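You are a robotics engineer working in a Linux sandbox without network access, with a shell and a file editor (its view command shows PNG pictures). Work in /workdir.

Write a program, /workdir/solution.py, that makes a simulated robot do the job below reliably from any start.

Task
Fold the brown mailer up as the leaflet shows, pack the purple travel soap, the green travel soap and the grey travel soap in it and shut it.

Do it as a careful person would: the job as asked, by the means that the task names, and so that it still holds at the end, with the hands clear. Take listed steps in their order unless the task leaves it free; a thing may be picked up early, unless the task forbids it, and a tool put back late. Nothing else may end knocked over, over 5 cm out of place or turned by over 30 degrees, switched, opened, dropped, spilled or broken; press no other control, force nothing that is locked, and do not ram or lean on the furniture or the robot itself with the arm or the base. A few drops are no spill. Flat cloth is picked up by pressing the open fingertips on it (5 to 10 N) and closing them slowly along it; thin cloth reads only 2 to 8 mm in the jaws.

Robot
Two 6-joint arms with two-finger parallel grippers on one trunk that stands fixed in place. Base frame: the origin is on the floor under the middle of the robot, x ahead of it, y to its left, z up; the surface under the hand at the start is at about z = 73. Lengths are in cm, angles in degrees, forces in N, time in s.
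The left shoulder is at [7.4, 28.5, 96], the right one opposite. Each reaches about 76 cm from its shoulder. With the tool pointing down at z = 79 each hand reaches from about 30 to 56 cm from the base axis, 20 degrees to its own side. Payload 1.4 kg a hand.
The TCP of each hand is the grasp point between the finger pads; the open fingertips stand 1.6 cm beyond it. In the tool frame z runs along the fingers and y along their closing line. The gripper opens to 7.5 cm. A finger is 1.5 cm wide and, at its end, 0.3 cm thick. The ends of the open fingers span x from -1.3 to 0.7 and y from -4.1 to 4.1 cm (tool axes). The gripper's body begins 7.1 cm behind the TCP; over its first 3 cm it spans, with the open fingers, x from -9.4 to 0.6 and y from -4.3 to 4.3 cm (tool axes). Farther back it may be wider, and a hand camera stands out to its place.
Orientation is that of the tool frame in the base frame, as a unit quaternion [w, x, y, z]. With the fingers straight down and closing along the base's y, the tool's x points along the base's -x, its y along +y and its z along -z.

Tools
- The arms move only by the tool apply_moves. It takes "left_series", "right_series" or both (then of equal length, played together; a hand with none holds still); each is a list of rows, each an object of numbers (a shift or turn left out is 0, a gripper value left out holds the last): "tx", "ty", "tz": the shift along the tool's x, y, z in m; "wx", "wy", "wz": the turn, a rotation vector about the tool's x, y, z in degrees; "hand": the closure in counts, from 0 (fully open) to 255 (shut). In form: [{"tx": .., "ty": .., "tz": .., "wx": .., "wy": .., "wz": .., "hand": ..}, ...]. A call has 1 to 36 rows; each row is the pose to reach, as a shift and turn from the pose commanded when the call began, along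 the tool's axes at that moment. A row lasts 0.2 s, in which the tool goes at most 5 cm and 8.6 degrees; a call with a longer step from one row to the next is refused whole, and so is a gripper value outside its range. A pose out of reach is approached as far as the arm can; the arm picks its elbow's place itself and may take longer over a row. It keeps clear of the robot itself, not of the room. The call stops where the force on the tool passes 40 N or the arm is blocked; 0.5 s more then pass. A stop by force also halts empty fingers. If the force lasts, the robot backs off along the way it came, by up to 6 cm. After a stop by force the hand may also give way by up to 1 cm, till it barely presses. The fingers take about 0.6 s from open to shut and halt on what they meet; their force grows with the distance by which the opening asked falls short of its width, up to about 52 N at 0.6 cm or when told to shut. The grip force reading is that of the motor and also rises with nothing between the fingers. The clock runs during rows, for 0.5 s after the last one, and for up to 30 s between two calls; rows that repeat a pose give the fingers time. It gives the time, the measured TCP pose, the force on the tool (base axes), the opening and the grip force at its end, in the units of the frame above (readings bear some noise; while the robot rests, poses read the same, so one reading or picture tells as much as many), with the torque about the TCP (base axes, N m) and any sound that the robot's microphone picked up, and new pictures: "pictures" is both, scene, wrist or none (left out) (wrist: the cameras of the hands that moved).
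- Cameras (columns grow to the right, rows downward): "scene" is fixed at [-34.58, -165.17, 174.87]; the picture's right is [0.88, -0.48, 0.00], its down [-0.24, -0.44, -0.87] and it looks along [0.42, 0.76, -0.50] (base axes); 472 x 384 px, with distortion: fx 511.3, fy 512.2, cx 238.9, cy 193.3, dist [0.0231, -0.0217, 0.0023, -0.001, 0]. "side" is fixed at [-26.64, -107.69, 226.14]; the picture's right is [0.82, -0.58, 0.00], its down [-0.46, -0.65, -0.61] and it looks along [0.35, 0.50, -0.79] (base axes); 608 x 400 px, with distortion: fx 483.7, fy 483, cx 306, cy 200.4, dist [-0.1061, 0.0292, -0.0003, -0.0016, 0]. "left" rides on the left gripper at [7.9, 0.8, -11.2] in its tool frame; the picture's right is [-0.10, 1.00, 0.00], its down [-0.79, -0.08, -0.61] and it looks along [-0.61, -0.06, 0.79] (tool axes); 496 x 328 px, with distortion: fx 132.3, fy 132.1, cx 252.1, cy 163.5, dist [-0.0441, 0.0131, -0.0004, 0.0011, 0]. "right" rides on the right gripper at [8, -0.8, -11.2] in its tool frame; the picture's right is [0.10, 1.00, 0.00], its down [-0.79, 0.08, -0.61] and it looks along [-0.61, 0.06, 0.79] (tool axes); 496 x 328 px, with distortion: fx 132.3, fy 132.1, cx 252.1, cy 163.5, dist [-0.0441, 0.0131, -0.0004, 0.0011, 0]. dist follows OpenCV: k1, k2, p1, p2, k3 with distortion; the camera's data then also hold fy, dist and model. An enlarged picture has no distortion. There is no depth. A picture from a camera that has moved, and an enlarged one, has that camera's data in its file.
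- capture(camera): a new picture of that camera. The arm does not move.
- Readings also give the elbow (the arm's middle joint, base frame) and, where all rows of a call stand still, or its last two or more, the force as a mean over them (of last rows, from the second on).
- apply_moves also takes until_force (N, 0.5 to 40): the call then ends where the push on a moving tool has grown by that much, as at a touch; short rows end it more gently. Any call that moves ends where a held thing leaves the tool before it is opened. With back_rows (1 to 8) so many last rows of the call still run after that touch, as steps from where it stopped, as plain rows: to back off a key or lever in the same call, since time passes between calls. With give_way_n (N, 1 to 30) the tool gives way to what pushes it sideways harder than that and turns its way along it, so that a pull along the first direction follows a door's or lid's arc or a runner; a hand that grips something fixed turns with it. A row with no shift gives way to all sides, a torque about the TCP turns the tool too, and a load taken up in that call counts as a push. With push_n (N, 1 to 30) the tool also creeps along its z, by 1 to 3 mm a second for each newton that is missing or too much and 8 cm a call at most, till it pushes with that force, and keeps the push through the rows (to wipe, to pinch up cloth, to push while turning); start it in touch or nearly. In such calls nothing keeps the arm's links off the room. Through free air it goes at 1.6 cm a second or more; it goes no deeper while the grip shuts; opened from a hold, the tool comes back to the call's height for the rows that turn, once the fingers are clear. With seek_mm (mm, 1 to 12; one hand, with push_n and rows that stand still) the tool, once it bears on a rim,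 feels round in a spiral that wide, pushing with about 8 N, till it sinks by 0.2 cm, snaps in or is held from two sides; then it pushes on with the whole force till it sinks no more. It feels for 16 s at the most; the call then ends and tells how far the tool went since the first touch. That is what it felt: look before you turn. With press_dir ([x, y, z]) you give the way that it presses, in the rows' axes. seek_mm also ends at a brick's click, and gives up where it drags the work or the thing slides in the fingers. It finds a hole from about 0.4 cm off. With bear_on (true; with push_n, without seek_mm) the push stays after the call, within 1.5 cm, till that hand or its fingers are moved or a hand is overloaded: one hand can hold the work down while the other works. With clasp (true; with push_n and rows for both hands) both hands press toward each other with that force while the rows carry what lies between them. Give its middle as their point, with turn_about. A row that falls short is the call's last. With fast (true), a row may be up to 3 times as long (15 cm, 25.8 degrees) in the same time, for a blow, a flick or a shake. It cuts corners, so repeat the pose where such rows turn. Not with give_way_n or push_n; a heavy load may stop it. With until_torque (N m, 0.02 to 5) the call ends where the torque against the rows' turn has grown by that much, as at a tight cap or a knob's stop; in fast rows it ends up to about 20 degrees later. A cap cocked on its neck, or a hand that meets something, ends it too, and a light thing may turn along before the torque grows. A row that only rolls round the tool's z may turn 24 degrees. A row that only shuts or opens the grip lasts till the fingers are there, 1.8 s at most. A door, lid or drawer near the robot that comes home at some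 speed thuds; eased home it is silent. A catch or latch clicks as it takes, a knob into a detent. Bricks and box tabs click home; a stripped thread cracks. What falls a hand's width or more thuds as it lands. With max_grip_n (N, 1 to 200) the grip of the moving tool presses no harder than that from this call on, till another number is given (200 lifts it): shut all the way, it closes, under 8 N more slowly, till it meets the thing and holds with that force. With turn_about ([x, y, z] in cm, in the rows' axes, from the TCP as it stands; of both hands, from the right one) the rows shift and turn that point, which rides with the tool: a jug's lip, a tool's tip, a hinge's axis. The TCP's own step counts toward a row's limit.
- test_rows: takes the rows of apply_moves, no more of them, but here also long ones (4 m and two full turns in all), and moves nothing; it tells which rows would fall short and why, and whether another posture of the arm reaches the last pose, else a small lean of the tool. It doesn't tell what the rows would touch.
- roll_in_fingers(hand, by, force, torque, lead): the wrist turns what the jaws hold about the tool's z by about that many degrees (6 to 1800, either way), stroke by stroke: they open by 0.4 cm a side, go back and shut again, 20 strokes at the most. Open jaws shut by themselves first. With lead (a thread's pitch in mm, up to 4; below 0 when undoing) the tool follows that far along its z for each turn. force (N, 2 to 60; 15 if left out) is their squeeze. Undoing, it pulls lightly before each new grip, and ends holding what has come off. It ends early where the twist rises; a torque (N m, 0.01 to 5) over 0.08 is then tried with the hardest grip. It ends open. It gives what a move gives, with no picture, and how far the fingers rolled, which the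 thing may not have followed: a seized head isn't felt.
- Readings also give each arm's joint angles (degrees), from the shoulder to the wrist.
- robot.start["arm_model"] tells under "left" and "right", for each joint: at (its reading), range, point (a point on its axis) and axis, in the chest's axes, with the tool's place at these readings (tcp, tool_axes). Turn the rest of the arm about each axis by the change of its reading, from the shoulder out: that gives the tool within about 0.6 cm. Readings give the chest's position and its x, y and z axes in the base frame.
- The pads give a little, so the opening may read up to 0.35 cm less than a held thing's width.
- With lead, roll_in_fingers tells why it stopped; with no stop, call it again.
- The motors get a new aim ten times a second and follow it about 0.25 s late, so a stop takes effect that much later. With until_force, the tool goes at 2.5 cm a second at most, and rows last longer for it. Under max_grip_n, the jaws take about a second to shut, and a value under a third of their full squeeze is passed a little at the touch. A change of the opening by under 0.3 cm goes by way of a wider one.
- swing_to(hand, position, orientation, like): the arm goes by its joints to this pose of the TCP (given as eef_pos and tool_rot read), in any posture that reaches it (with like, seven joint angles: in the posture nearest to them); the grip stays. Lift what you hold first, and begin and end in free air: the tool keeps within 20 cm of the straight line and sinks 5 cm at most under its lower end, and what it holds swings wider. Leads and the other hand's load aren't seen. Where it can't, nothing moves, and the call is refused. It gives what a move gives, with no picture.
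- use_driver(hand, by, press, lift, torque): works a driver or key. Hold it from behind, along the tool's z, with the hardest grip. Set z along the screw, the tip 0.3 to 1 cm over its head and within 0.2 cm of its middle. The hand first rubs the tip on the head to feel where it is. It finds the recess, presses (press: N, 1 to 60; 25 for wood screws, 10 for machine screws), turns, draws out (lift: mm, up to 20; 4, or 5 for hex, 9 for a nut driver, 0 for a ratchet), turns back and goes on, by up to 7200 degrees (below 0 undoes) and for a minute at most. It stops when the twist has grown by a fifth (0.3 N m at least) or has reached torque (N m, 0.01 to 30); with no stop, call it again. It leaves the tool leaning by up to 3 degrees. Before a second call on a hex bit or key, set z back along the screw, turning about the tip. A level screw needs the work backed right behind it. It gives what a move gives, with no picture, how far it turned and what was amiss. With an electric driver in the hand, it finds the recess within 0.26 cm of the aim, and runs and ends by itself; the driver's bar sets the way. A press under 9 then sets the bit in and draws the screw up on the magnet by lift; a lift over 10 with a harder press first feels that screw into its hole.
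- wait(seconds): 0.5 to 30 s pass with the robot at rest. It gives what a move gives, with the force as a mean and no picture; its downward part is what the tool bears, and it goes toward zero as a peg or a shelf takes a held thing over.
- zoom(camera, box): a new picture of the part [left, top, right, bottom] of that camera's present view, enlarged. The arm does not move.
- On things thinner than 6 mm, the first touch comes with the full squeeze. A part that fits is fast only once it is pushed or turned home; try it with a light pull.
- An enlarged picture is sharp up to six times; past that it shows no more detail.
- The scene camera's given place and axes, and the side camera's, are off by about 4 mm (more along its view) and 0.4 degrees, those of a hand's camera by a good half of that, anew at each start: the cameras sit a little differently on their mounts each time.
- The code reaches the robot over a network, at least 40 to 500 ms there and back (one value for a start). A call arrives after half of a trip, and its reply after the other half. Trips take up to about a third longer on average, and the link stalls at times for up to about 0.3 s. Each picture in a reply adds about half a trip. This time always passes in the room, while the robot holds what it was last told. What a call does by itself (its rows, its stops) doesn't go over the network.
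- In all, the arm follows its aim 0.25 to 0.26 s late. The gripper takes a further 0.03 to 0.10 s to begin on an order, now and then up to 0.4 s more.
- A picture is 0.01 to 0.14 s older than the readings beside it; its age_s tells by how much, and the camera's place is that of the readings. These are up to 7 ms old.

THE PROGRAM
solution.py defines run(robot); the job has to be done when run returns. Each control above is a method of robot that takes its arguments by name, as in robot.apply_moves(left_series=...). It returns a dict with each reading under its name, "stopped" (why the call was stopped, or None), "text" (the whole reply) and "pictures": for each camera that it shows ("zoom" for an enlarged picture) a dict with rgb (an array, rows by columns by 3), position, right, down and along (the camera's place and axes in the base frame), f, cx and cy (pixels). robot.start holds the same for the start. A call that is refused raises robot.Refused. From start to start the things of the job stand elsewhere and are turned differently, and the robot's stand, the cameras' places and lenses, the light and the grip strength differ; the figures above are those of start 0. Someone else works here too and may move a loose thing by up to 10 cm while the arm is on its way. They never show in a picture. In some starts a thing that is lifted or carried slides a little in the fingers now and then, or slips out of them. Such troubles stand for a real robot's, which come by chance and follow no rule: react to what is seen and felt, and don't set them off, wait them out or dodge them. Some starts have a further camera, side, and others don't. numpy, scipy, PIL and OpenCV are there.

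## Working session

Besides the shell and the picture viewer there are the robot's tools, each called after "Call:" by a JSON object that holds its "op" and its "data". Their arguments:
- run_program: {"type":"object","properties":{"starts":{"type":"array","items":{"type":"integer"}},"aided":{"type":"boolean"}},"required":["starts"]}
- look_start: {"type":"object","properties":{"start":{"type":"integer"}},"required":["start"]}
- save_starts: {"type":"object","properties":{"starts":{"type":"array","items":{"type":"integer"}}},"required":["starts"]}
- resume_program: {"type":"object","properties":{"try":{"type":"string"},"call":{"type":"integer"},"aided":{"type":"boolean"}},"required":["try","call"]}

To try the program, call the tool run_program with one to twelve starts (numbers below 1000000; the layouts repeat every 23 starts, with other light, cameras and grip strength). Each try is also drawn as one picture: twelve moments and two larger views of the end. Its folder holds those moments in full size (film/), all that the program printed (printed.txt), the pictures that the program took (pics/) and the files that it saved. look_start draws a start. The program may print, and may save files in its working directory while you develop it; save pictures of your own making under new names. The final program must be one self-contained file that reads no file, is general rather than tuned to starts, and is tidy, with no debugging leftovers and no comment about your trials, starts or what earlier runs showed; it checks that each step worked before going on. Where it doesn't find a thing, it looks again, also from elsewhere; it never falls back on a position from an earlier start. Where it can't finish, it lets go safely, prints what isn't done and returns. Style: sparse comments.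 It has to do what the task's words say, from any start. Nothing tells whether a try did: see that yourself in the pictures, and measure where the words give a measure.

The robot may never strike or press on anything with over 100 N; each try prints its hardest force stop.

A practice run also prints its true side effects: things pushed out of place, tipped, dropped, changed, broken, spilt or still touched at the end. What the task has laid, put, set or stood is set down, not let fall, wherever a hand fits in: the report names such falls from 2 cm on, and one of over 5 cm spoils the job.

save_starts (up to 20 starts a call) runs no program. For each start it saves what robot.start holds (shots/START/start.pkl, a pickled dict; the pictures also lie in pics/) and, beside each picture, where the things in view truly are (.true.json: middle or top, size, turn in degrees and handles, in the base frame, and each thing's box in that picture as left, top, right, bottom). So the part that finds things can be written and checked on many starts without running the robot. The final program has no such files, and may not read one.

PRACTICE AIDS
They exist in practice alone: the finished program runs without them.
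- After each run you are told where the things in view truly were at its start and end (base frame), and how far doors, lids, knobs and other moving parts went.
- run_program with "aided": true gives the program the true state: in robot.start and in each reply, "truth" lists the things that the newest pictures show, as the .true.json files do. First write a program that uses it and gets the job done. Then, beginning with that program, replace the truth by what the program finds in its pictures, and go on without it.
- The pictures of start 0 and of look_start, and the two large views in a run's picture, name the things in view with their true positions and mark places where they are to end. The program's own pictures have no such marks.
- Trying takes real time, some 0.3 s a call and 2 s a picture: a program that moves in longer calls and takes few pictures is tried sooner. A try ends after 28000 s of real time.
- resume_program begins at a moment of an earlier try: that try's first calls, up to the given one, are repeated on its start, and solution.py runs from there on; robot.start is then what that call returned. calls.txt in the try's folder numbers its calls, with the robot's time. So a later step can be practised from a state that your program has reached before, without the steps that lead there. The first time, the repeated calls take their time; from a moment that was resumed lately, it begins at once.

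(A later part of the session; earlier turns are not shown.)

View /workdir/v.png

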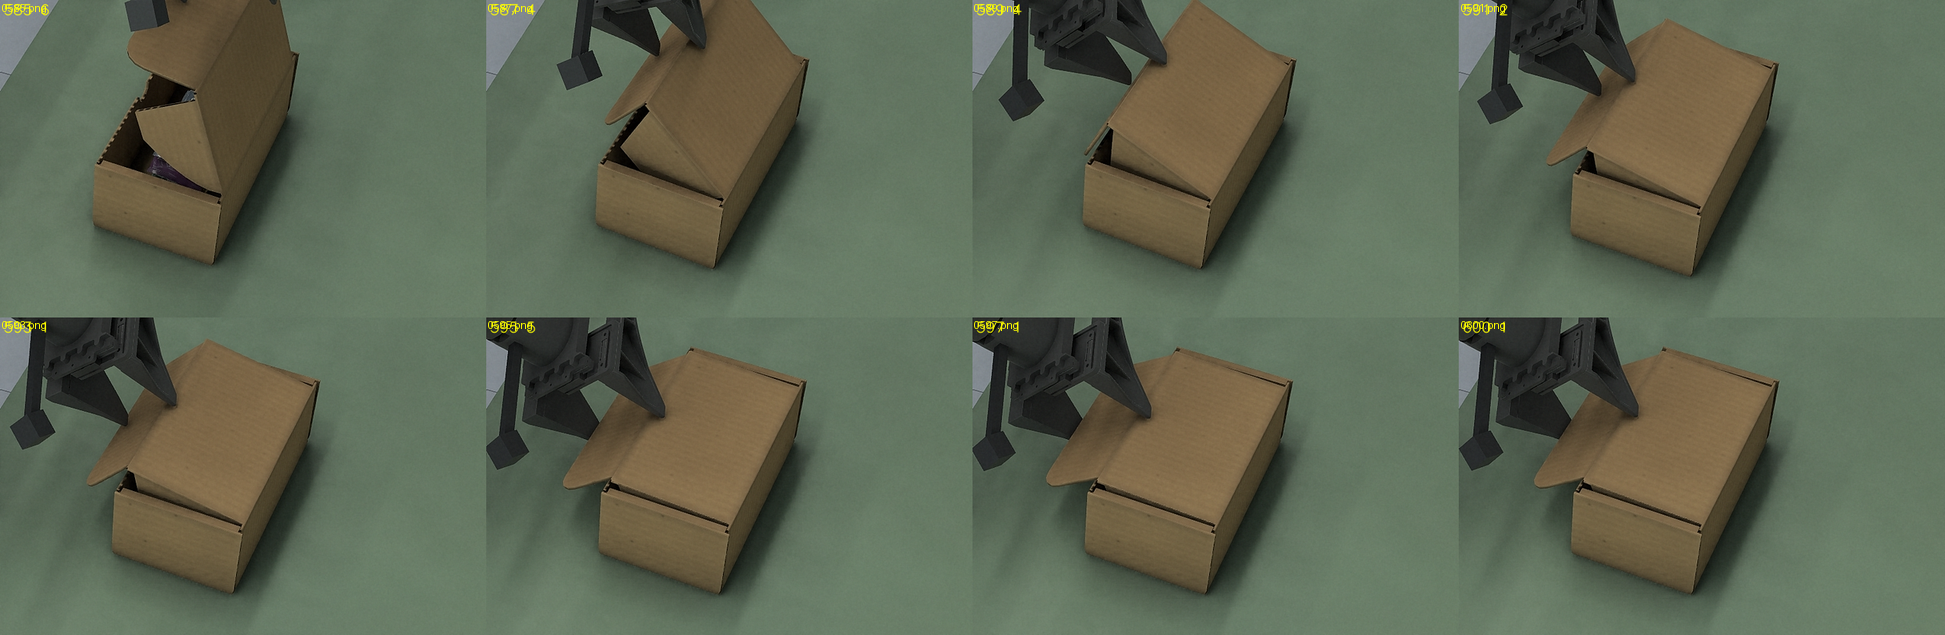

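```bash
cd /workdir; ls; wc -l src/*.py; cat solution.py; cat src/a_core.py src/b_model.py
```

```text
006_start11.cal
006_start9.cal
b.txt
cal.py
cal2.py
cal3.py
data.py
design.py
dry.py
dry2.py
dry2b.py
ed.py
fitk.py
g1.py
g10.py
g2.py
g3.py
g4.py
g5.py
g6.py
g7.py
g8.py
g9.py
lay.py
logs.sh
montage.py
opt.py
pics
runs
shots
show.sh
solution.py
src
src_078
src_092
start0
t_cmd.py
t_ear.py
t_ik.py
t_near.py
t_over.py
t_ph1.py
t_pry.py
t_route.py
t_scan.py
t_sight.py
tab.py
tab2.py
tools.py
v.png
v2.png
v3.png
   173 src/a_core.py
    75 src/b_model.py
    53 src/c_shape.py
    63 src/c_vis0.py
   310 src/d_sight.py
    68 src/d_table.py
   269 src/e_motion.py
   236 src/e_slide.py
   306 src/f_fold.py
   197 src/g_lid.py
   230 src/h_job.py
    49 src/x_dev.py
    96 src/x_lab.py
    38 src/x_pry.py
  2163 total
import sys
sys.path.insert(0,'/workdir/src')
from x_lab import *
def run(robot):
    LOUD.update(keep=True)
    play(robot,loud=['fold_wings','shut'])
import re
from copy import copy
from functools import lru_cache
from types import SimpleNamespace
import numpy as np
import cv2
from scipy.spatial.transform import Rotation as Rot
from scipy.ndimage import gaussian_filter, map_coordinates
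from scipy.spatial.distance import cdist

SIDES = ('left', 'right')
UP = np.array([0.0, 0.0, 1.0])
TABLE = 73.0
JOINT_STIFFNESS = np.array([80.0, 80, 80, 10, 10, 10])
MOST_GIVE = 10.5, 18.0
JOINT_FRICTION = np.array([0.3, 0.55, 0.5, 0.06, 0.06, 0.06])


def unit(v):
    v = np.asarray(v, float)
    return v / np.linalg.norm(v)


def cross(a, b):
    return np.array([a[1] * b[2] - a[2] * b[1], a[2] * b[0] - a[0] * b[2], a[0] * b[1] - a[1] * b[0]], float)


def rot(axis, deg):
    return cv2.Rodrigues(unit(axis) * np.radians(deg))[0]


def pose(p=(0, 0, 0), R=np.eye(3)):
    T = np.eye(4)
    T[:3, :3] = R
    T[:3, 3] = p
    return T


def inv(T):
    return pose(-T[:3, :3].T @ T[:3, 3], T[:3, :3].T)


def apply(T, pts):
    return np.asarray(pts, float) @ T[:3, :3].T + T[:3, 3]


def rotvec(R):
    return Rot.from_matrix(R).as_rotvec(degrees=True)


def turn(point, axis, deg):
    R = rot(axis, deg)
    return pose(np.asarray(point, float) - R @ np.asarray(point, float), R)


def blend(A, B, s):
    R = A[:3, :3] @ Rot.from_rotvec(s * rotvec(A[:3, :3].T @ B[:3, :3]), degrees=True).as_matrix()
    return pose(A[:3, 3] + s * (B[:3, 3] - A[:3, 3]), R)


def gap(A, B):
    return np.linalg.norm(A[:3, 3] - B[:3, 3]), np.linalg.norm(rotvec(A[:3, :3].T @ B[:3, :3]))


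def axes(z, x):
    z = unit(z)
    x = unit(np.asarray(x, float) - z * np.dot(x, z))
    return np.column_stack([x, cross(z, x), z])


def read_pose(reply, side):
    w, x, y, z = reply[side + '_tool_rot']
    return pose(reply[side + '_eef_pos'], Rot.from_quat([x, y, z, w]).as_matrix())


class Arm:
    """Closed-form kinematics of one arm, from the model that the robot reports."""

    def __init__(self, start, side):
        m = start['arm_model'][side]
        chest = pose(start['chest position'], np.array(start['chest axes']).T)
        pts = apply(chest, m['point'])
        ax = np.array(m['axis']) @ chest[:3, :3].T
        tool = chest @ pose(m['tcp'], np.array(m['tool_axes']).T)
        q = m['at']
        self.base = np.array([pts[0][0], pts[0][1], pts[1][2]])
        self.offset = np.linalg.norm((pts[1] - pts[0])[:2])
        self.upper = np.linalg.norm(pts[3] - pts[1])
        self.fore = np.linalg.norm(pts[4] - pts[3])
        wrist = pts[5] + unit(ax[5]) * np.dot(pts[6] - pts[5], unit(ax[5]))
        self.link = np.linalg.norm(wrist - pts[4])
        self.wrist = apply(inv(tool), wrist)
        f = pts[4] - pts[3]
        self.crank = q[1] + q[3] - np.degrees(np.arctan2(np.linalg.norm(f[:2]), f[2]))
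        self.range = np.array([m['range'][i] for i in (0, 1, 3, 4, 5, 6)])
        self.usual = np.array([-30 * np.sign(self.base[1]), 35, 90, 35, 90, 0])

    def solve(self, T):
        """Joint angles, the margin to the nearest limit (degrees), and the joints' places."""
        w = apply(T, self.wrist)
        d = w - self.base
        yaw = np.arctan2(d[1], d[0])
        out = np.array([np.cos(yaw), np.sin(yaw), 0.0])
        lat = np.array([-out[1], out[0], 0.0])
        z = T[:3, 2]
        side = np.degrees(np.arcsin(np.clip(z @ lat, -1, 1)))
        pitch = np.arctan2(z @ out, z[2]) % (2 * np.pi)
        along = out * np.sin(pitch) + UP * np.cos(pitch)
        k = cross(lat, along)
        roll = np.degrees(np.arctan2(-T[:3, 1] @ k, T[:3, 0] @ k))
        p4 = w - self.link * along
        shoulder = self.base + self.offset * out
        r, h = (p4 - shoulder) @ out, (p4 - shoulder)[2]
        span = np.hypot(r, h)
        c = (span ** 2 - self.upper ** 2 - self.fore ** 2) / (2 * self.upper * self.fore)
        bend = np.arccos(np.clip(c, -1, 1))
        a = np.arctan2(r, h) - np.arctan2(self.fore * np.sin(bend), self.upper + self.fore * np.cos(bend))
        q2, q3 = np.degrees(a), np.degrees(bend) + self.crank
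        q = np.array([np.degrees(yaw), q2, q3, np.degrees(pitch) - q2 - q3, 90 - side, roll])
        margin = min(np.min(q - self.range[:, 0]), np.min(self.range[:, 1] - q),
                     (self.upper + self.fore - 0.5 - span) * 4)
        elbow = shoulder + self.upper * (out * np.sin(a) + UP * np.cos(a))
        return q, margin, np.array([shoulder, elbow, p4, w])

    def within(self, T):
        """T, or a pose near it that keeps off the joints' limits and the arm's full stretch."""
        q, margin, _ = self.solve(T)
        if margin > 1:
            return T
        low = self.range[:, 0] + 1
        low[2] = self.crank + 12
        return self.bent(T, np.clip(q, low, self.range[:, 1] - 1) - q)

    def screws(self, T):
        """A point on each joint's axis, and that axis, with the tool at T."""
        q, _, (shoulder, elbow, p4, w) = self.solve(T)
        a = np.radians(q[0])
        lat = np.array([-np.sin(a), np.cos(a), 0.0])
        return [(self.base, UP), (shoulder, lat), (elbow, lat), (p4, lat),
                (w, cross(lat, unit(w - p4))), (w, T[:3, 2])]

    def bent(self, T, degrees):
        """The tool's pose after the joints have turned on from T by these angles."""
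        for (p, a), d in list(zip(self.screws(T), degrees))[::-1]:
            T = turn(p, a, d) @ T
        return T

    def levers(self, T, point):
        return np.array([cross(a, apply(T, point) - p) / 100 for p, a in self.screws(T)])

    def pressing(self, T, point, force, most=MOST_GIVE):
        """The command under which the soft joints rest at T while that tool point exerts the force."""
        give = np.degrees(self.levers(T, point) @ force / JOINT_STIFFNESS)
        return self.bent(T, give / max(1, *np.divide(gap(T, self.bent(T, give)), most)))

    def stiffness(self, T, point):
        """Newtons per centimetre by which that tool point is pushed aside."""
        levers = self.levers(T, point)
        return np.linalg.inv(100 * levers.T / JOINT_STIFFNESS @ levers)

    def exerted(self, command, T, point):
        """The force that the tool point exerts, from how far the joints stand off their command."""
        torque = np.radians(self.solve(command)[0] - self.solve(T)[0]) * JOINT_STIFFNESS
        return np.linalg.lstsq(self.levers(T, point) / JOINT_FRICTION[:, None], torque / JOINT_FRICTION, rcond=None)[0]

    def error_terms(self, T):
        """How offset, sag and gear error of each joint enter its true angle."""
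        q, _, (shoulder, elbow, p4, w) = self.solve(T)
        masses = [(1.2, (shoulder + elbow) / 2), (1.0, (elbow + p4) / 2), (0.45, (p4 + w) / 2), (0.4, w),
                  (0.75, apply(T, [-4, 0, -9.5]))]
        load = [sum(m * 0.098 * cross(UP, c - p) @ a for m, c in masses[max(i - 1, 0):])
                for i, (p, a) in enumerate(self.screws(T))]
        return np.hstack([np.eye(6), np.diag(load / np.array([1, 5, 5, 1, 1, 1])), np.diag(np.radians(q - self.usual))])
from a_core import *

# The blank in its own frame: x to the right, y towards the lid, z up from the table.
CARD = 0.3
HALF_OUTLINES = {
    'base': (None, None, [(10.33, -5.4), (10.33, 5.4)]),
    'front': ('base', (0, -5.4), [(10.0, -12.68), (10.0, -5.4)]),
    'back': ('base', (0, 5.4), [(10.0, 5.4), (10.0, 12.68)]),
    'lid': ('back', (0, 12.68), [(9.22, 12.68), (9.22, 23.18)]),
    'tuck': ('lid', (0, 23.18), [(8.72, 23.18), (8.72, 27.7), (8.55, 28.55), (8.05, 29.3), (7.3, 29.8), (6.4, 29.98)]),
}
SIDE_OUTLINES = {
    'outer': ('base', 10.33, [(10.33, -5.55), (17.63, -5.55), (17.63, 5.55), (10.33, 5.55)]),
    'top': ('outer', 17.63, [(17.63, -5.2), (18.33, -5.2), (18.33, 5.2), (17.63, 5.2)]),
    'inner': ('top', 18.33, [(18.33, -5.18), (25.45, -4.9), (25.45, 4.9), (18.33, 5.18)]),
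    'ear_f': ('front', 10.0, [(10.0, -12.52), (12.5, -12.35), (14.95, -10.95), (14.95, -6.1), (14.55, -5.72), (10.0, -5.72)]),
    'ear_b': ('back', 10.0, [(10.0, 5.72), (14.55, 5.72), (14.95, 6.1), (14.95, 10.95), (12.5, 12.35), (10.0, 12.52)]),
    'wing': ('lid', 9.22, [(9.22, 13.0), (10.3, 13.2), (11.4, 13.7), (12.8, 14.7), (14.2, 16.0), (15.55, 17.5),
                           (15.55, 20.35), (9.22, 22.6)]),
}
SIGN = {'R': 1, 'L': -1}


def build_panels():
    panels = {}
    for name, (parent, pivot, half) in HALF_OUTLINES.items():
        outline = half + [(-x, y) for x, y in half[::-1]]
        panels[name] = (parent, pivot and np.array([*pivot, CARD / 2]), pivot and unit([0, pivot[1], 0]), np.array(outline))
    for s, k in SIGN.items():
        for name, (parent, x, outline) in SIDE_OUTLINES.items():
            parent = parent + s if parent in SIDE_OUTLINES else parent
            outline = np.array(outline)[::k] * [k, 1]
            panels[name + s] = (parent, np.array([k * x, 0, CARD / 2]), np.array([k, 0.0, 0]), outline)
    return panels


PANELS = build_panels()
HINGES = [n for n in PANELS if n != 'base']
FLAT = {n: 0.0 for n in HINGES}


def panel_frames(angles):
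    """For each panel, the transform from its place in the flat blank to its place when folded."""
    frames = {'base': np.eye(4)}
    for name in HINGES:
        parent, pivot, out, _ = PANELS[name]
        frames[name] = frames[parent] @ turn(pivot, np.cross(out, UP), angles[name])
    return frames


def beyond(outline, xy):
    """How far the points lie outside a convex outline."""
    e = np.roll(outline, -1, 0) - outline
    n = np.column_stack([e[:, 1], -e[:, 0]]) / np.linalg.norm(e, axis=1)[:, None]
    return np.max(xy[..., :2] @ n.T - np.sum(outline * n, 1), axis=-1)


def inside(outline, xy, margin=0.0):
    return beyond(outline, xy) < margin


def distance(outlines, xy):
    return np.min([beyond(o, xy) for o in outlines] + [np.full(xy.shape[:-1], 99.0)], 0)


def hull(points):
    return cv2.convexHull(np.array(points, np.float32)[:, :2].copy())[:, 0].astype(float)


def disc(middle, radius):
    return hull([middle[:2] + radius * np.array([np.cos(a), np.sin(a)]) for a in np.arange(16) * np.pi / 8])


def footprints(frames):
    return [hull([apply(F, [x, y, z]) for x, y in p[3] for z in (0, CARD)]) for F, p in zip(frames, PANELS.values())]
```

```bash
cd /workdir; cat src/e_motion.py src/e_slide.py
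```

```text
from d_table import *

TIP = np.array([0.15, 0.0, 1.5])
OPEN = 7.5
LOAD = np.array([[x, y, 1.2, 1.2] for x in (-4.6, 0, 2.6) for y in (-1.5, 1.5)])


class Trouble(Exception):
    pass


def other(side):
    return SIDES[side == 'left']


def tip_at(point, R, tip=TIP):
    return pose(np.asarray(point, float) - R @ tip, R)


class Rig:
    """Moves the arms, in true coordinates, and looks."""

    def __init__(self, robot):
        self.robot = robot
        self.arms = {s: Arm(robot.start, s) for s in SIDES}
        self.sight = Sight(self.arms)
        self.command = {s: read_pose(robot.start, s) for s in SIDES}
        self.opening = {s: OPEN for s in SIDES}
        self.grip_limit = {s: 200 for s in SIDES}
        self.reply = robot.start
        self.lenses = {}
        self.lenses = {name: self.view(name, picture) for name, picture in robot.start['pictures'].items()}
        self.fixed = [name for name in self.lenses if name not in SIDES]
        self.table, self.stands, self.soaps = None, [], {}
        self.adrift, self.clicks = set(), 0
        self.carrying = self.gripped = None
        self.packed = []
        self.random = np.random.default_rng(0)

    def reading(self, side):
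        return read_pose(self.reply, side)

    def width(self, side):
        return self.reply[side + '_gripper_width']

    def where(self, side):
        return self.sight.true(side, self.reading(side))

    def spheres(self, side):
        return arm_spheres(self.arms[side], self.where(side), self.width(side))[0]

    def aim(self, side, T, force=None, tip=TIP, most=MOST_GIVE):
        T = self.sight.aim(side, T)
        return self.arms[side].within(T if force is None else self.arms[side].pressing(T, tip, force, most))

    def play(self, plans, again=1, **options):
        """plans: for each hand, rows of (command, opening). Tells whether all of them ran as asked.
        again: how often to go on, slowly, after a stop by force."""
        count = len(next(iter(plans.values())))
        for first in range(0, count, 36):
            series = {}
            for side, rows in plans.items():
                series[side + '_series'] = []
                for T, opening in rows[first:first + 36]:
                    D = inv(self.command[side]) @ T
                    values = np.r_[D[:3, 3] / 100, rotvec(D[:3, :3]), np.clip(255 * (1 - opening / OPEN), 0, 255)]
                    series[side + '_series'].append(dict(zip(('tx', 'ty', 'tz', 'wx', 'wy', 'wz', 'hand'), values.tolist())))
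            try:
                self.reply = self.robot.apply_moves(**series, **options)
            except self.robot.Refused as refusal:
                raise Trouble(str(refusal))
            for side, rows in plans.items():
                self.command[side], self.opening[side] = rows[first:first + 36][-1]
            self.clicks += self.reply['text'].count('click')
            stopped = self.reply['stopped'] or ''
            rest = {s: plans.get(s, [(self.command[s], self.opening[s])] * count) for s in SIDES}
            if 'now the measured' in self.reply['text']:
                self.command = {side: self.reading(side) for side in SIDES}
            row, hit = re.search(r'row (\d+)', stopped), bool(re.search('force|blocked', stopped))
            if row and (again if hit else 'left the tool' in stopped and self.carrying is None):
                rest = {s: list(zip(*rows[first + int(row[1]) - 1:])) for s, rows in rest.items()}
                return self.together({s: r[0] for s, r in rest.items()}, {s: r[1] for s, r in rest.items()}, 1.0 if hit else 4.6,
                                     again=again - hit, **options)
            if stopped or 'out of reach' in self.reply['text']:
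                self.adrift.update(SIDES)
                if hit:
                    raise Trouble(stopped)
                return False
        return True

    def anchor(self, side):
        """In free air, after a call that ended early: makes sure of the pose that the robot holds as commanded."""
        T = self.reading(side)
        try:
            self.reply = self.robot.swing_to(hand=side, position=T[:3, 3].tolist(), orientation=list(self.reply[side + '_tool_rot']),
                                             like=list(self.reply[side + '_joint angles']))
        except self.robot.Refused:
            pass
        self.command[side] = T
        self.adrift.discard(side)

    def together(self, commands, openings={}, speed=1.5, **options):
        """Leads each hand through its commands, all in step; speed: cm in a row."""
        plans = {side: [(self.command[side], self.opening[side])] for side in commands}
        for i in range(len(next(iter(commands.values())))):
            gaps = [gap(plans[side][-1][0], commands[side][i]) for side in plans]
            count = 1 + int(max(max(far / speed, angle / min(8, 5 * speed)) for far, angle in gaps))
            for side, rows in plans.items():
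                last, was = rows[-1]
                opening = openings[side][i] if side in openings else was
                rows += [(blend(last, commands[side][i], s), was + s * (opening - was)) for s in np.arange(1, count + 1) / count]
        return self.play({side: rows[1:] for side, rows in plans.items()}, **options)

    def move(self, side, commands, opening=None, speed=1.5, grip=None, **options):
        if grip is not None and grip != self.grip_limit[side]:
            options['max_grip_n'] = self.grip_limit[side] = grip
        return self.together({side: commands}, {} if opening is None else {side: np.broadcast_to(opening, len(commands))}, speed, **options)

    def jaws(self, side, opening, grip=200):
        return self.move(side, [self.command[side]], opening, grip=grip)

    def settle(self, side, T, within=0.12):
        """Goes straight to T and takes out what friction leaves."""
        goal = self.aim(side, T)
        self.move(side, [goal])
        for _ in range(3):
            miss = goal[:3, 3] - self.reading(side)[:3, 3]
            if np.linalg.norm(miss) < within or np.linalg.norm(miss) > 1.0:
                break
            self.move(side, [pose(miss) @ self.command[side]])

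    def wait(self, seconds):
        self.reply = self.robot.wait(seconds=seconds)

    def elbow_room(self, side, T):
        """How far the command for this pose keeps from the joints' limits and from the robot's body; 4 is ample."""
        S, margin = arm_spheres(self.arms[side], self.sight.aim(side, T), OPEN)
        return min(margin / 3, block_distance(S[:-3], *SHELF).min() - 1.5, 4)

    def room_check(self, side, width):
        """A function that gives the clearances (cm) of this arm, at a pose, to everything known."""
        panels = [(F, p[3], apply(F, [*p[3].mean(0), 0])) for F, p in zip(self.sight.frames(), PANELS.values())
                  if apply(F, np.pad(p[3], ((0, 0), (0, 1))))[:, 2].max() > TABLE + 0.4]
        neighbour = self.spheres(other(side))
        prisms = [(outline, 32) for outline in self.stands] + [(soap_outline(F), SOAP[2]) for F in self.soaps.values()]

        def clearances(T):
            S, margin = arm_spheres(self.arms[side], T, width)
            if self.carrying is not None:
                S = np.vstack([np.column_stack([apply(T, LOAD[:, :3]), LOAD[:, 3]]), S])
            card = 9.0
            for F, outline, middle in panels:
                close = S[np.linalg.norm(S[:, :3] - middle, axis=1) - S[:, 3] < 14]
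                card = min(card, panel_distance(close, F, outline).min(initial=9))
            things = [prism_distance(S, *prism) for prism in prisms]
            return np.array([margin / 2, np.min(S[:, 2] - S[:, 3]) - TABLE - CARD, block_distance(S[:-3], *SHELF).min(),
                             mutual_distance(S, neighbour), card, min(things, default=9)])
        return clearances

    def route(self, side, goal, width):
        """A clear way by the joints from where the hand is to the goal, as poses."""
        arm, start = self.arms[side], self.where(side)
        clearances = self.room_check(side, width)
        ends = [(T, clearances(T)) for T in (start, goal)]
        q0, q1 = arm.solve(start)[0], arm.solve(goal)[0]
        if ends[1][1][0] < 0:
            raise Trouble('the %s hand cannot reach its place' % side)

        def at(q):
            return arm.bent(start, q - q0)

        def free(T):
            need = np.min([c - 0.25 + 0.2 * max(0, np.dot(gap(T, E), [1, 0.2]) - 1) for E, c in ends] + [np.full(6, 1.8)], 0)
            return np.all(clearances(T) > need)

        def steps(a, b):
            count = 1 + int(np.max(abs(b - a) * [1.0, 0.9, 0.7, 0.45, 0.35, 0.25]) / 1.6)
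            return [a + s * (b - a) for s in np.arange(1, count + 1) / count]

        def joined(a, b):
            qs = steps(a, b)
            return all(free(at(q)) for q in qs[2::4] + qs[0::4] + qs[1::2])

        def exits(T, q):
            found, home = [q], unit((arm.base - T[:3, 3]) * [1, 1, 0])
            for shift in (6 * UP, -6 * T[:3, 2], 12 * UP, 10 * UP - 6 * T[:3, 2], 20 * UP, 4 * UP + 6 * home, 10 * UP + 12 * home):
                r, margin, _ = arm.solve(pose(shift) @ T)
                if margin > 2 and joined(q, r):
                    found.append(r)
            return found

        def ways():
            yield [q0, q1]
            outs, ins = exits(start, q0), exits(goal, q1)
            for a, b in sorted(((a, b) for a in outs for b in ins), key=lambda p: np.abs(np.r_[p[0] - q0, p[1] - q1]).sum()):
                yield [q0, a, b, q1]
            for i in range(150):
                a, b = outs[self.random.integers(len(outs))], ins[self.random.integers(len(ins))]
                via = np.clip((a + b) / 2 + self.random.normal(0, 10 + i / 5, 6), arm.range[:, 0] + 5, arm.range[:, 1] - 5)
                if np.allclose(arm.solve(at(via))[0], via, atol=0.5) and free(at(via)):
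                    yield [q0, a, via, b, q1]

        for way in ways():
            legs = list(zip(way, way[1:]))
            if all(joined(a, b) for a, b in (legs[1:-1] or legs)):
                return [at(q) for a, b in legs if np.any(a != b) for q in steps(a, b)[::-2][::-1]] or [goal]
        raise Trouble('no clear way for the %s hand' % side)

    def travel(self, side, goal, opening=None):
        opening = self.opening[side] if opening is None else opening
        if side in self.adrift:
            self.anchor(side)
        if opening < self.opening[side]:
            self.jaws(side, opening)
            if self.width(side) > opening + 0.12 and self.reply[side + '_grip_force'] > 20:
                raise Trouble('the %s hand has caught something' % side)
        way = self.route(side, goal, self.width(side))
        if not self.move(side, [self.aim(side, T) for T in way], speed=4.5, again=0):
            raise Trouble('the %s arm was stopped on its way' % side)
        if opening > self.opening[side]:
            self.jaws(side, opening)

    def view(self, name, picture):
        view = View(name, picture, self.reading(name) if name in SIDES else None, np.vstack([self.spheres(s) for s in SIDES]),
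                    self.lenses[name].tint if self.lenses else None)
        view.jitter = self.sight.local.get(name, view.jitter)
        self.sight.place(view)
        return view

    def capture(self, name):
        return self.view(name, self.robot.capture(camera=name)['pictures'][name])

    def picture(self, name, points):
        """An enlarged picture of the part of that camera's view that holds the points."""
        lens = copy(self.lenses[name])
        low, high = np.zeros(2), lens.size
        if name in SIDES:
            lens.pose = self.where(name) @ inv(lens.reading) @ lens.given
            low, high = np.array([70, 0]), np.array([lens.size[0] - 70, 0.68 * lens.size[1]])
        uv = lens.project(points[lens.shows(points)])
        if len(uv) < 3:
            return None
        a, b = np.clip(uv.min(0) - 8, low, high), np.clip(uv.max(0) + 8, low, high)
        half = np.max(np.maximum((b - a) / lens.size, 1 / 6)) * lens.size / 2
        middle = np.clip((a + b) / 2, half, lens.size - half)
        reply = self.robot.zoom(camera=name, box=np.r_[middle - half, middle + half].round().astype(int).tolist())
        return self.view(name, reply['pictures']['zoom'])

    def pictures(self, names, points):
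        return [v for v in (self.picture(n, points) for n in names) if v]

    def look(self, slide=1.0, doubts={}, names=('left', 'right', 'scene')):
        """Measures the mailer anew. Where it isn't as expected, it is looked for all over the table."""
        views = self.pictures(names, spread(self.sight.frames(), EDGE_POINTS, EDGE_OWNER))
        fit = self.sight.fit(views, slide, doubts)
        folded = [hinge for hinge, doubt in doubts.items() if doubt >= 10]
        if folded:
            for hinge in folded:
                fit.angles[hinge] = self.sight.scan(views, fit, hinge)
            doubts = {**doubts, **dict.fromkeys(folded, 2)}
            self.sight.angles.update({hinge: fit.angles[hinge] for hinge in folded})
            fit = self.sight.fit(views, slide, doubts)
        if fit.share < 0.55:
            views += [self.capture(name) for name in self.lenses]
            fit = max((self.sight.fit(views, 2.0, doubts, box) for box in (None, self.sight.search(views))), key=lambda f: f.good)
            if fit.share < 0.4:
                raise Trouble('the mailer does not look as it should')
        self.sight.accept(fit)
        return fit
from e_motion import *

OUTWARD = {'left': 1, 'right': -1}
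SURVEY = [([38, 33, 100], [0.4, 0, -1], [-1, 0, 0]), ([42, 18, 101], [0.25, -0.25, -1], [-0.2, 1, 0]),
          ([33, 48, 101], [0.25, 0.2, -1], [-1, -0.4, 0])]
SURE = 0.42


def heading(T):
    return np.degrees(np.arctan2(T[1, 0], T[0, 0]))


def wrap(degrees):
    return (degrees + 180) % 360 - 180


def on_table(x, y, yaw):
    return pose([x, y, TABLE], rot(UP, yaw))


def slant(azimuth, dip):
    a, d = np.radians([azimuth, dip])
    return np.array([np.cos(a) * np.cos(d), np.sin(a) * np.cos(d), -np.sin(d)])


def facing(k, azimuth, dip, roll):
    """A hand's axes: it points along the slant, and its camera is rolled away from below. k = -1 mirrors it."""
    R = axes(slant(azimuth, dip), slant(azimuth, dip + 90)) @ rot(UP, roll)
    return axes(R[:, 2] * [k, 1, 1], R[:, 0] * [k, 1, 1])


class Mover(Rig):
    """Finds the things, and slides them about on the table."""

    def raise_hand(self, side, point, z, x):
        m = np.array([1, OUTWARD[side], 1])
        self.travel(side, pose(m * point, axes(m * z, m * x)))

    def park(self, side):
        self.raise_hand(side, [33, 31, 93], [0.35, -0.35, -1], [-1, 0.5, 0])

    def park_both(self):
        try:
            self.park('left')
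        except Trouble:
            self.park('right')
            self.park('left')
        else:
            self.park('right')

    def withdraw(self, side):
        """Lets go of what the hand holds or presses, and draws it back."""
        if self.reading(side)[2, 3] > TABLE + 26:
            return
        self.move(side, [self.reading(side)], speed=2.5)
        if self.reply[side + '_grip_force'] > 3 and self.width(side) > 0.08:
            self.jaws(side, min(OPEN, self.width(side) + 2))
        T = self.reading(side)
        self.move(side, [self.arms[side].within(pose(up * UP - back * T[:3, 2]) @ T) for up, back in ((0.7, 3), (4, 5))])

    def look_over_table(self, station):
        for side in sorted(SIDES, key=lambda s: -OUTWARD[s] * self.where(s)[1, 3]):
            self.raise_hand(side, *station)
        return [self.capture(side) for side in SIDES]

    def survey(self):
        views = list(self.lenses.values())
        for count, station in enumerate(SURVEY):
            views += self.look_over_table(station)
            if count == 0:
                views += [self.capture(name) for name in self.fixed]
                continue
            fit = self.sight.fit(views, 2.0, {}, self.sight.search(views))
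            if fit.share < 0.55:
                continue
            self.sight.accept(fit)
            self.table, self.stands = chart_table([v for v in views if v.name in SIDES], footprints(self.sight.frames()))
            found = {kind: find_soap(views, kind, self.table) for kind in SOAPS}
            self.soaps = {kind: soap for kind, (soap, score) in found.items() if score > SURE}
            if len(self.soaps) == len(SOAPS):
                return
        raise Trouble('the mailer or one of the soaps was not found')

    def look_at_soap(self, side, kind):
        """Measures a soap anew, from nearby if it is still there. Tells how far off it was."""
        was = self.soaps[kind][:3, 3]
        corners = np.pad(disc(was, 9), ((0, 0), (0, 1)), constant_values=was[2])
        soap, score = find_soap(self.pictures([side], corners), kind, disc(was, 4))
        if score < SURE:
            soap = self.seek_soap(side, kind)
        self.soaps[kind] = soap
        return np.linalg.norm(soap[:3, 3] - was)

    def check_soaps(self):
        views = self.look_over_table(SURVEY[0])
        for kind, was in self.soaps.items():
            soap, score = find_soap(views, kind, disc(was[:3, 3], 13))
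            if score > SURE and gap(soap, was)[0] > 2:
                self.soaps[kind] = soap

    def seek_soap(self, side, kind):
        views = []
        for station in [None] + SURVEY:
            if station:
                self.raise_hand(side, *station)
            views += [self.capture(name) for name in ([side] if station else self.lenses)]
            soap, score = find_soap(views, kind, self.table)
            if score > SURE + 0.1:
                break
        if score < SURE:
            raise Trouble('the %s soap is nowhere to be seen' % kind)
        return soap

    def easiest(self, side, points):
        """The axes in which this hand best brings its fingertips to all of these points."""
        clearances = self.room_check(side, 0)
        k, out = OUTWARD[side], np.mean(points, 0) - self.arms[side].base
        azimuth = np.degrees(np.arctan2(out[1], out[0]))
        options = [facing(1, azimuth, dip, k * roll) for dip, roll in ((65, 0), (55, 0), (47, 0), (78, 0), (78, 60), (78, -60), (88, 85), (88, -85))]

        def room(R):
            c = np.array([clearances(tip_at(p + h * UP, R)) for p in points for h in (0, 3)])
            return min(c[:, [0, 2]].min(), c[1::2, 4:].min() + 2, 4)
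        return max(options, key=room)

    def stroke(self, thing, goal, fingers, force=6.0):
        """Presses fingertips on a thing and draws it along the table. fingers: each hand's spot on the thing, and its axes."""
        spots, level = {s: spot for s, (spot, _) in fingers.items()}, {s: apply(thing, spot)[2] for s, (spot, _) in fingers.items()}

        def play(stages, speed=1.2):
            self.together({s: [self.aim(s, tip_at(p, R), -f * force * UP) for p, f in stages(s)] for s, (_, R) in fingers.items()}, speed=speed)

        def tips():
            return {s: np.r_[apply(self.where(s), TIP)[:2], level[s]] for s in fingers}

        play(lambda s: [(apply(thing, spots[s]), f) for f in (0, 1)], 0.4)
        spots = {s: apply(inv(thing), p) for s, p in tips().items()}
        count = 2 + int(max(np.multiply(gap(thing, goal), [1, 0.2])))
        play(lambda s: [(apply(blend(thing, goal, u), spots[s]), 1) for u in np.linspace(0, 1, count)])
        aims = {s: apply(goal, spots[s]) for s in fingers}
        for _ in range(4):
            miss = {s: apply(goal, spots[s]) - p for s, p in tips().items()}
            if max(map(np.linalg.norm, miss.values())) < 0.6:
                break
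            play(lambda s: [(aims[s] + u * miss[s], 1) for u in (0.33, 0.67, 1)])
            aims = {s: aims[s] + miss[s] for s in fingers}
        now = tips()
        play(lambda s: [(aims[s] + u * (now[s] - aims[s]), 1) for u in (0.3, 0.6, 1)]
             + [(now[s] + h * UP, f) for h, f in ((0, 0.5), (0, 0), (1.5, 0), (4, 0))])

    def soap_side(self, kind):
        return SIDES[int(self.soaps[kind][1, 3] < 0)]

    def soap_places(self, kind, keep_off):
        """Free places for a soap near its arm, the best first, and whether it can slide to each."""
        soap, base = self.soaps[kind], self.arms[self.soap_side(kind)].base
        others = [soap_outline(F) for name, F in self.soaps.items() if name != kind]
        fixed = footprints(self.sight.frames()) + self.stands
        xy = grid((26, -70), (68, 70), soap[2, 3], 1.5).reshape(-1, 3)
        reach = np.linalg.norm((xy - base)[:, :2], axis=1)
        room = np.min([-beyond(self.table, xy) - 7.5, distance(others, xy) - 9.5, distance(fixed, xy) - 8,
                       distance(keep_off, xy) - 6.5, reach - 24, (60 if keep_off else 42) - reach], 0)
        xy, reach = xy[room > 0], reach[room > 0]
        shift = xy - soap[:3, 3]
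        rim = apply(soap, np.array([[x, y, 0] for x in (-1, -0.3, 0.3, 1) for y in (-1, 0, 1)]) * SOAP / 2)
        steps = np.linspace(0, 1, 12)[:, None] * shift[:, None]
        along = distance(others + fixed, steps[:, :, None] + rim).min(2)
        need = np.minimum(along[:, :1] - 0.3 + 0.1 * np.linalg.norm(steps, axis=2), 2)
        slides = np.all(along > need, 1)
        order = np.argsort(np.linalg.norm(shift, axis=1) + 0.8 * (reach - 43).clip(0) + 25 * ~slides)
        return list(zip(xy[order], slides[order]))

    def slide_soap(self, kind, place):
        side, soap, top = self.soap_side(kind), self.soaps[kind], (SOAP[2] / 2 - 0.05) * UP
        R = self.easiest(side, [soap[:3, 3] + top, place + top])
        self.travel(side, tip_at(soap[:3, 3] + top + 3.5 * UP, R), 0)
        if self.look_at_soap(side, kind) < 2:
            goal = pose(place, self.soaps[kind][:3, :3])
            self.stroke(self.soaps[kind], goal, {side: (top, R)}, 5)
            self.soaps[kind] = goal
            self.look_at_soap(side, kind)

    def flat_room(self, box):
        """How far the flat blank, at this pose, is from the leaflet and from the robot's column."""
        return distance(self.stands + [disc(np.zeros(2), 7.5)], apply(box, EDGE_POINTS)).min()

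    def work_place(self):
        """Where the blank lies while its front and back walls are raised."""
        def cost(box):
            rim = apply(box, [[x, y, 0] for x in (-10.5, 10.5) for y in (-5.4, 5.4)])
            return (abs(box[0, 3] - 43) + 2 * abs(box[1, 3] - np.interp(box[0, 3], [37, 43], [2, 6])) + 5 * max(0, 3 - self.flat_room(box))
                    + 4 * max(0, 1 + beyond(self.table, rim).max()))
        return min((on_table(x, y, -168) for x in range(34, 49) for y in range(0, 11, 2)), key=cost)

    def next_stroke(self, box, goal):
        angle = np.clip(wrap(heading(goal) - heading(box)), -58, 58)

        def cost(end):
            room = min(self.flat_room(blend(box, end, u)) for u in np.linspace(0.15, 1, 7))
            return (abs(wrap(heading(goal) - heading(end))) / 4 + 0.7 * gap(end, goal)[0] + 20 * max(0, min(2.5, self.flat_room(box)) - room)
                    + 20 * max(0, 11 + beyond(self.table, end[:3, 3])) + 2 * max(0, gap(box, end)[0] - 20))
        middles = [goal[:2, 3] + [dx, dy] for dx in (0, -2, -4, -7, -10, 3) for dy in (0, (box - goal)[1, 3] / 2)]
        return min((on_table(*m, heading(box) + share * angle) for m in middles for share in (1, 0.6, 0.3, 0)), key=cost)

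    def sweep(self, goal):
        """What the blank will pass over on its way to the goal."""
        box, covered = self.sight.box, []
        for _ in range(5):
            end = self.next_stroke(box, goal)
            for u in np.linspace(0, 1, 2 + int(max(np.divide(gap(box, end), [4, 9])))):
                covered += footprints(self.sight.frames(blend(box, end, u)))
            box = end
            if max(gap(box, goal)) < 0.1:
                break
        return covered

    def drag_blank(self, end):
        """One stroke with a fingertip of each hand. The blank lags a little in the turn."""
        box = self.sight.box
        angle = wrap(heading(end) - heading(box))
        fingers = {}
        for side in sorted(SIDES, key=lambda s: -OUTWARD[s] * box[1, 3]):
            spot = apply(inv(box), box[:3, 3] + rot(UP, -angle / 2) @ [0, 11 * OUTWARD[side], 0.25])
            fingers[side] = spot, self.easiest(side, [apply(T, spot) for T in (box, blend(box, end, 0.5), end)])
            self.travel(side, tip_at(apply(box, spot) + 3 * UP, fingers[side][1]), 0)
        self.look()
        if max(np.divide(gap(box, self.sight.box), [1.3, 8])) > 1:
            return
        end = end @ turn([0, 0, 0], UP, np.clip(0.3 * angle, -5, 5))
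        for share in (1, 0.8, 0.6, 0.4, 0.2):
            stop = blend(box, end, share)
            if mutual_distance(*(arm_spheres(self.arms[s], tip_at(apply(stop, spot), R), 0)[0] for s, (spot, R) in fingers.items())) > 3:
                break
        self.stroke(box, stop, fingers)
        self.sight.box = stop @ turn([0, 0, 0], UP, -np.clip(0.3 * angle, -5, 5))
        self.look(2.0)
```

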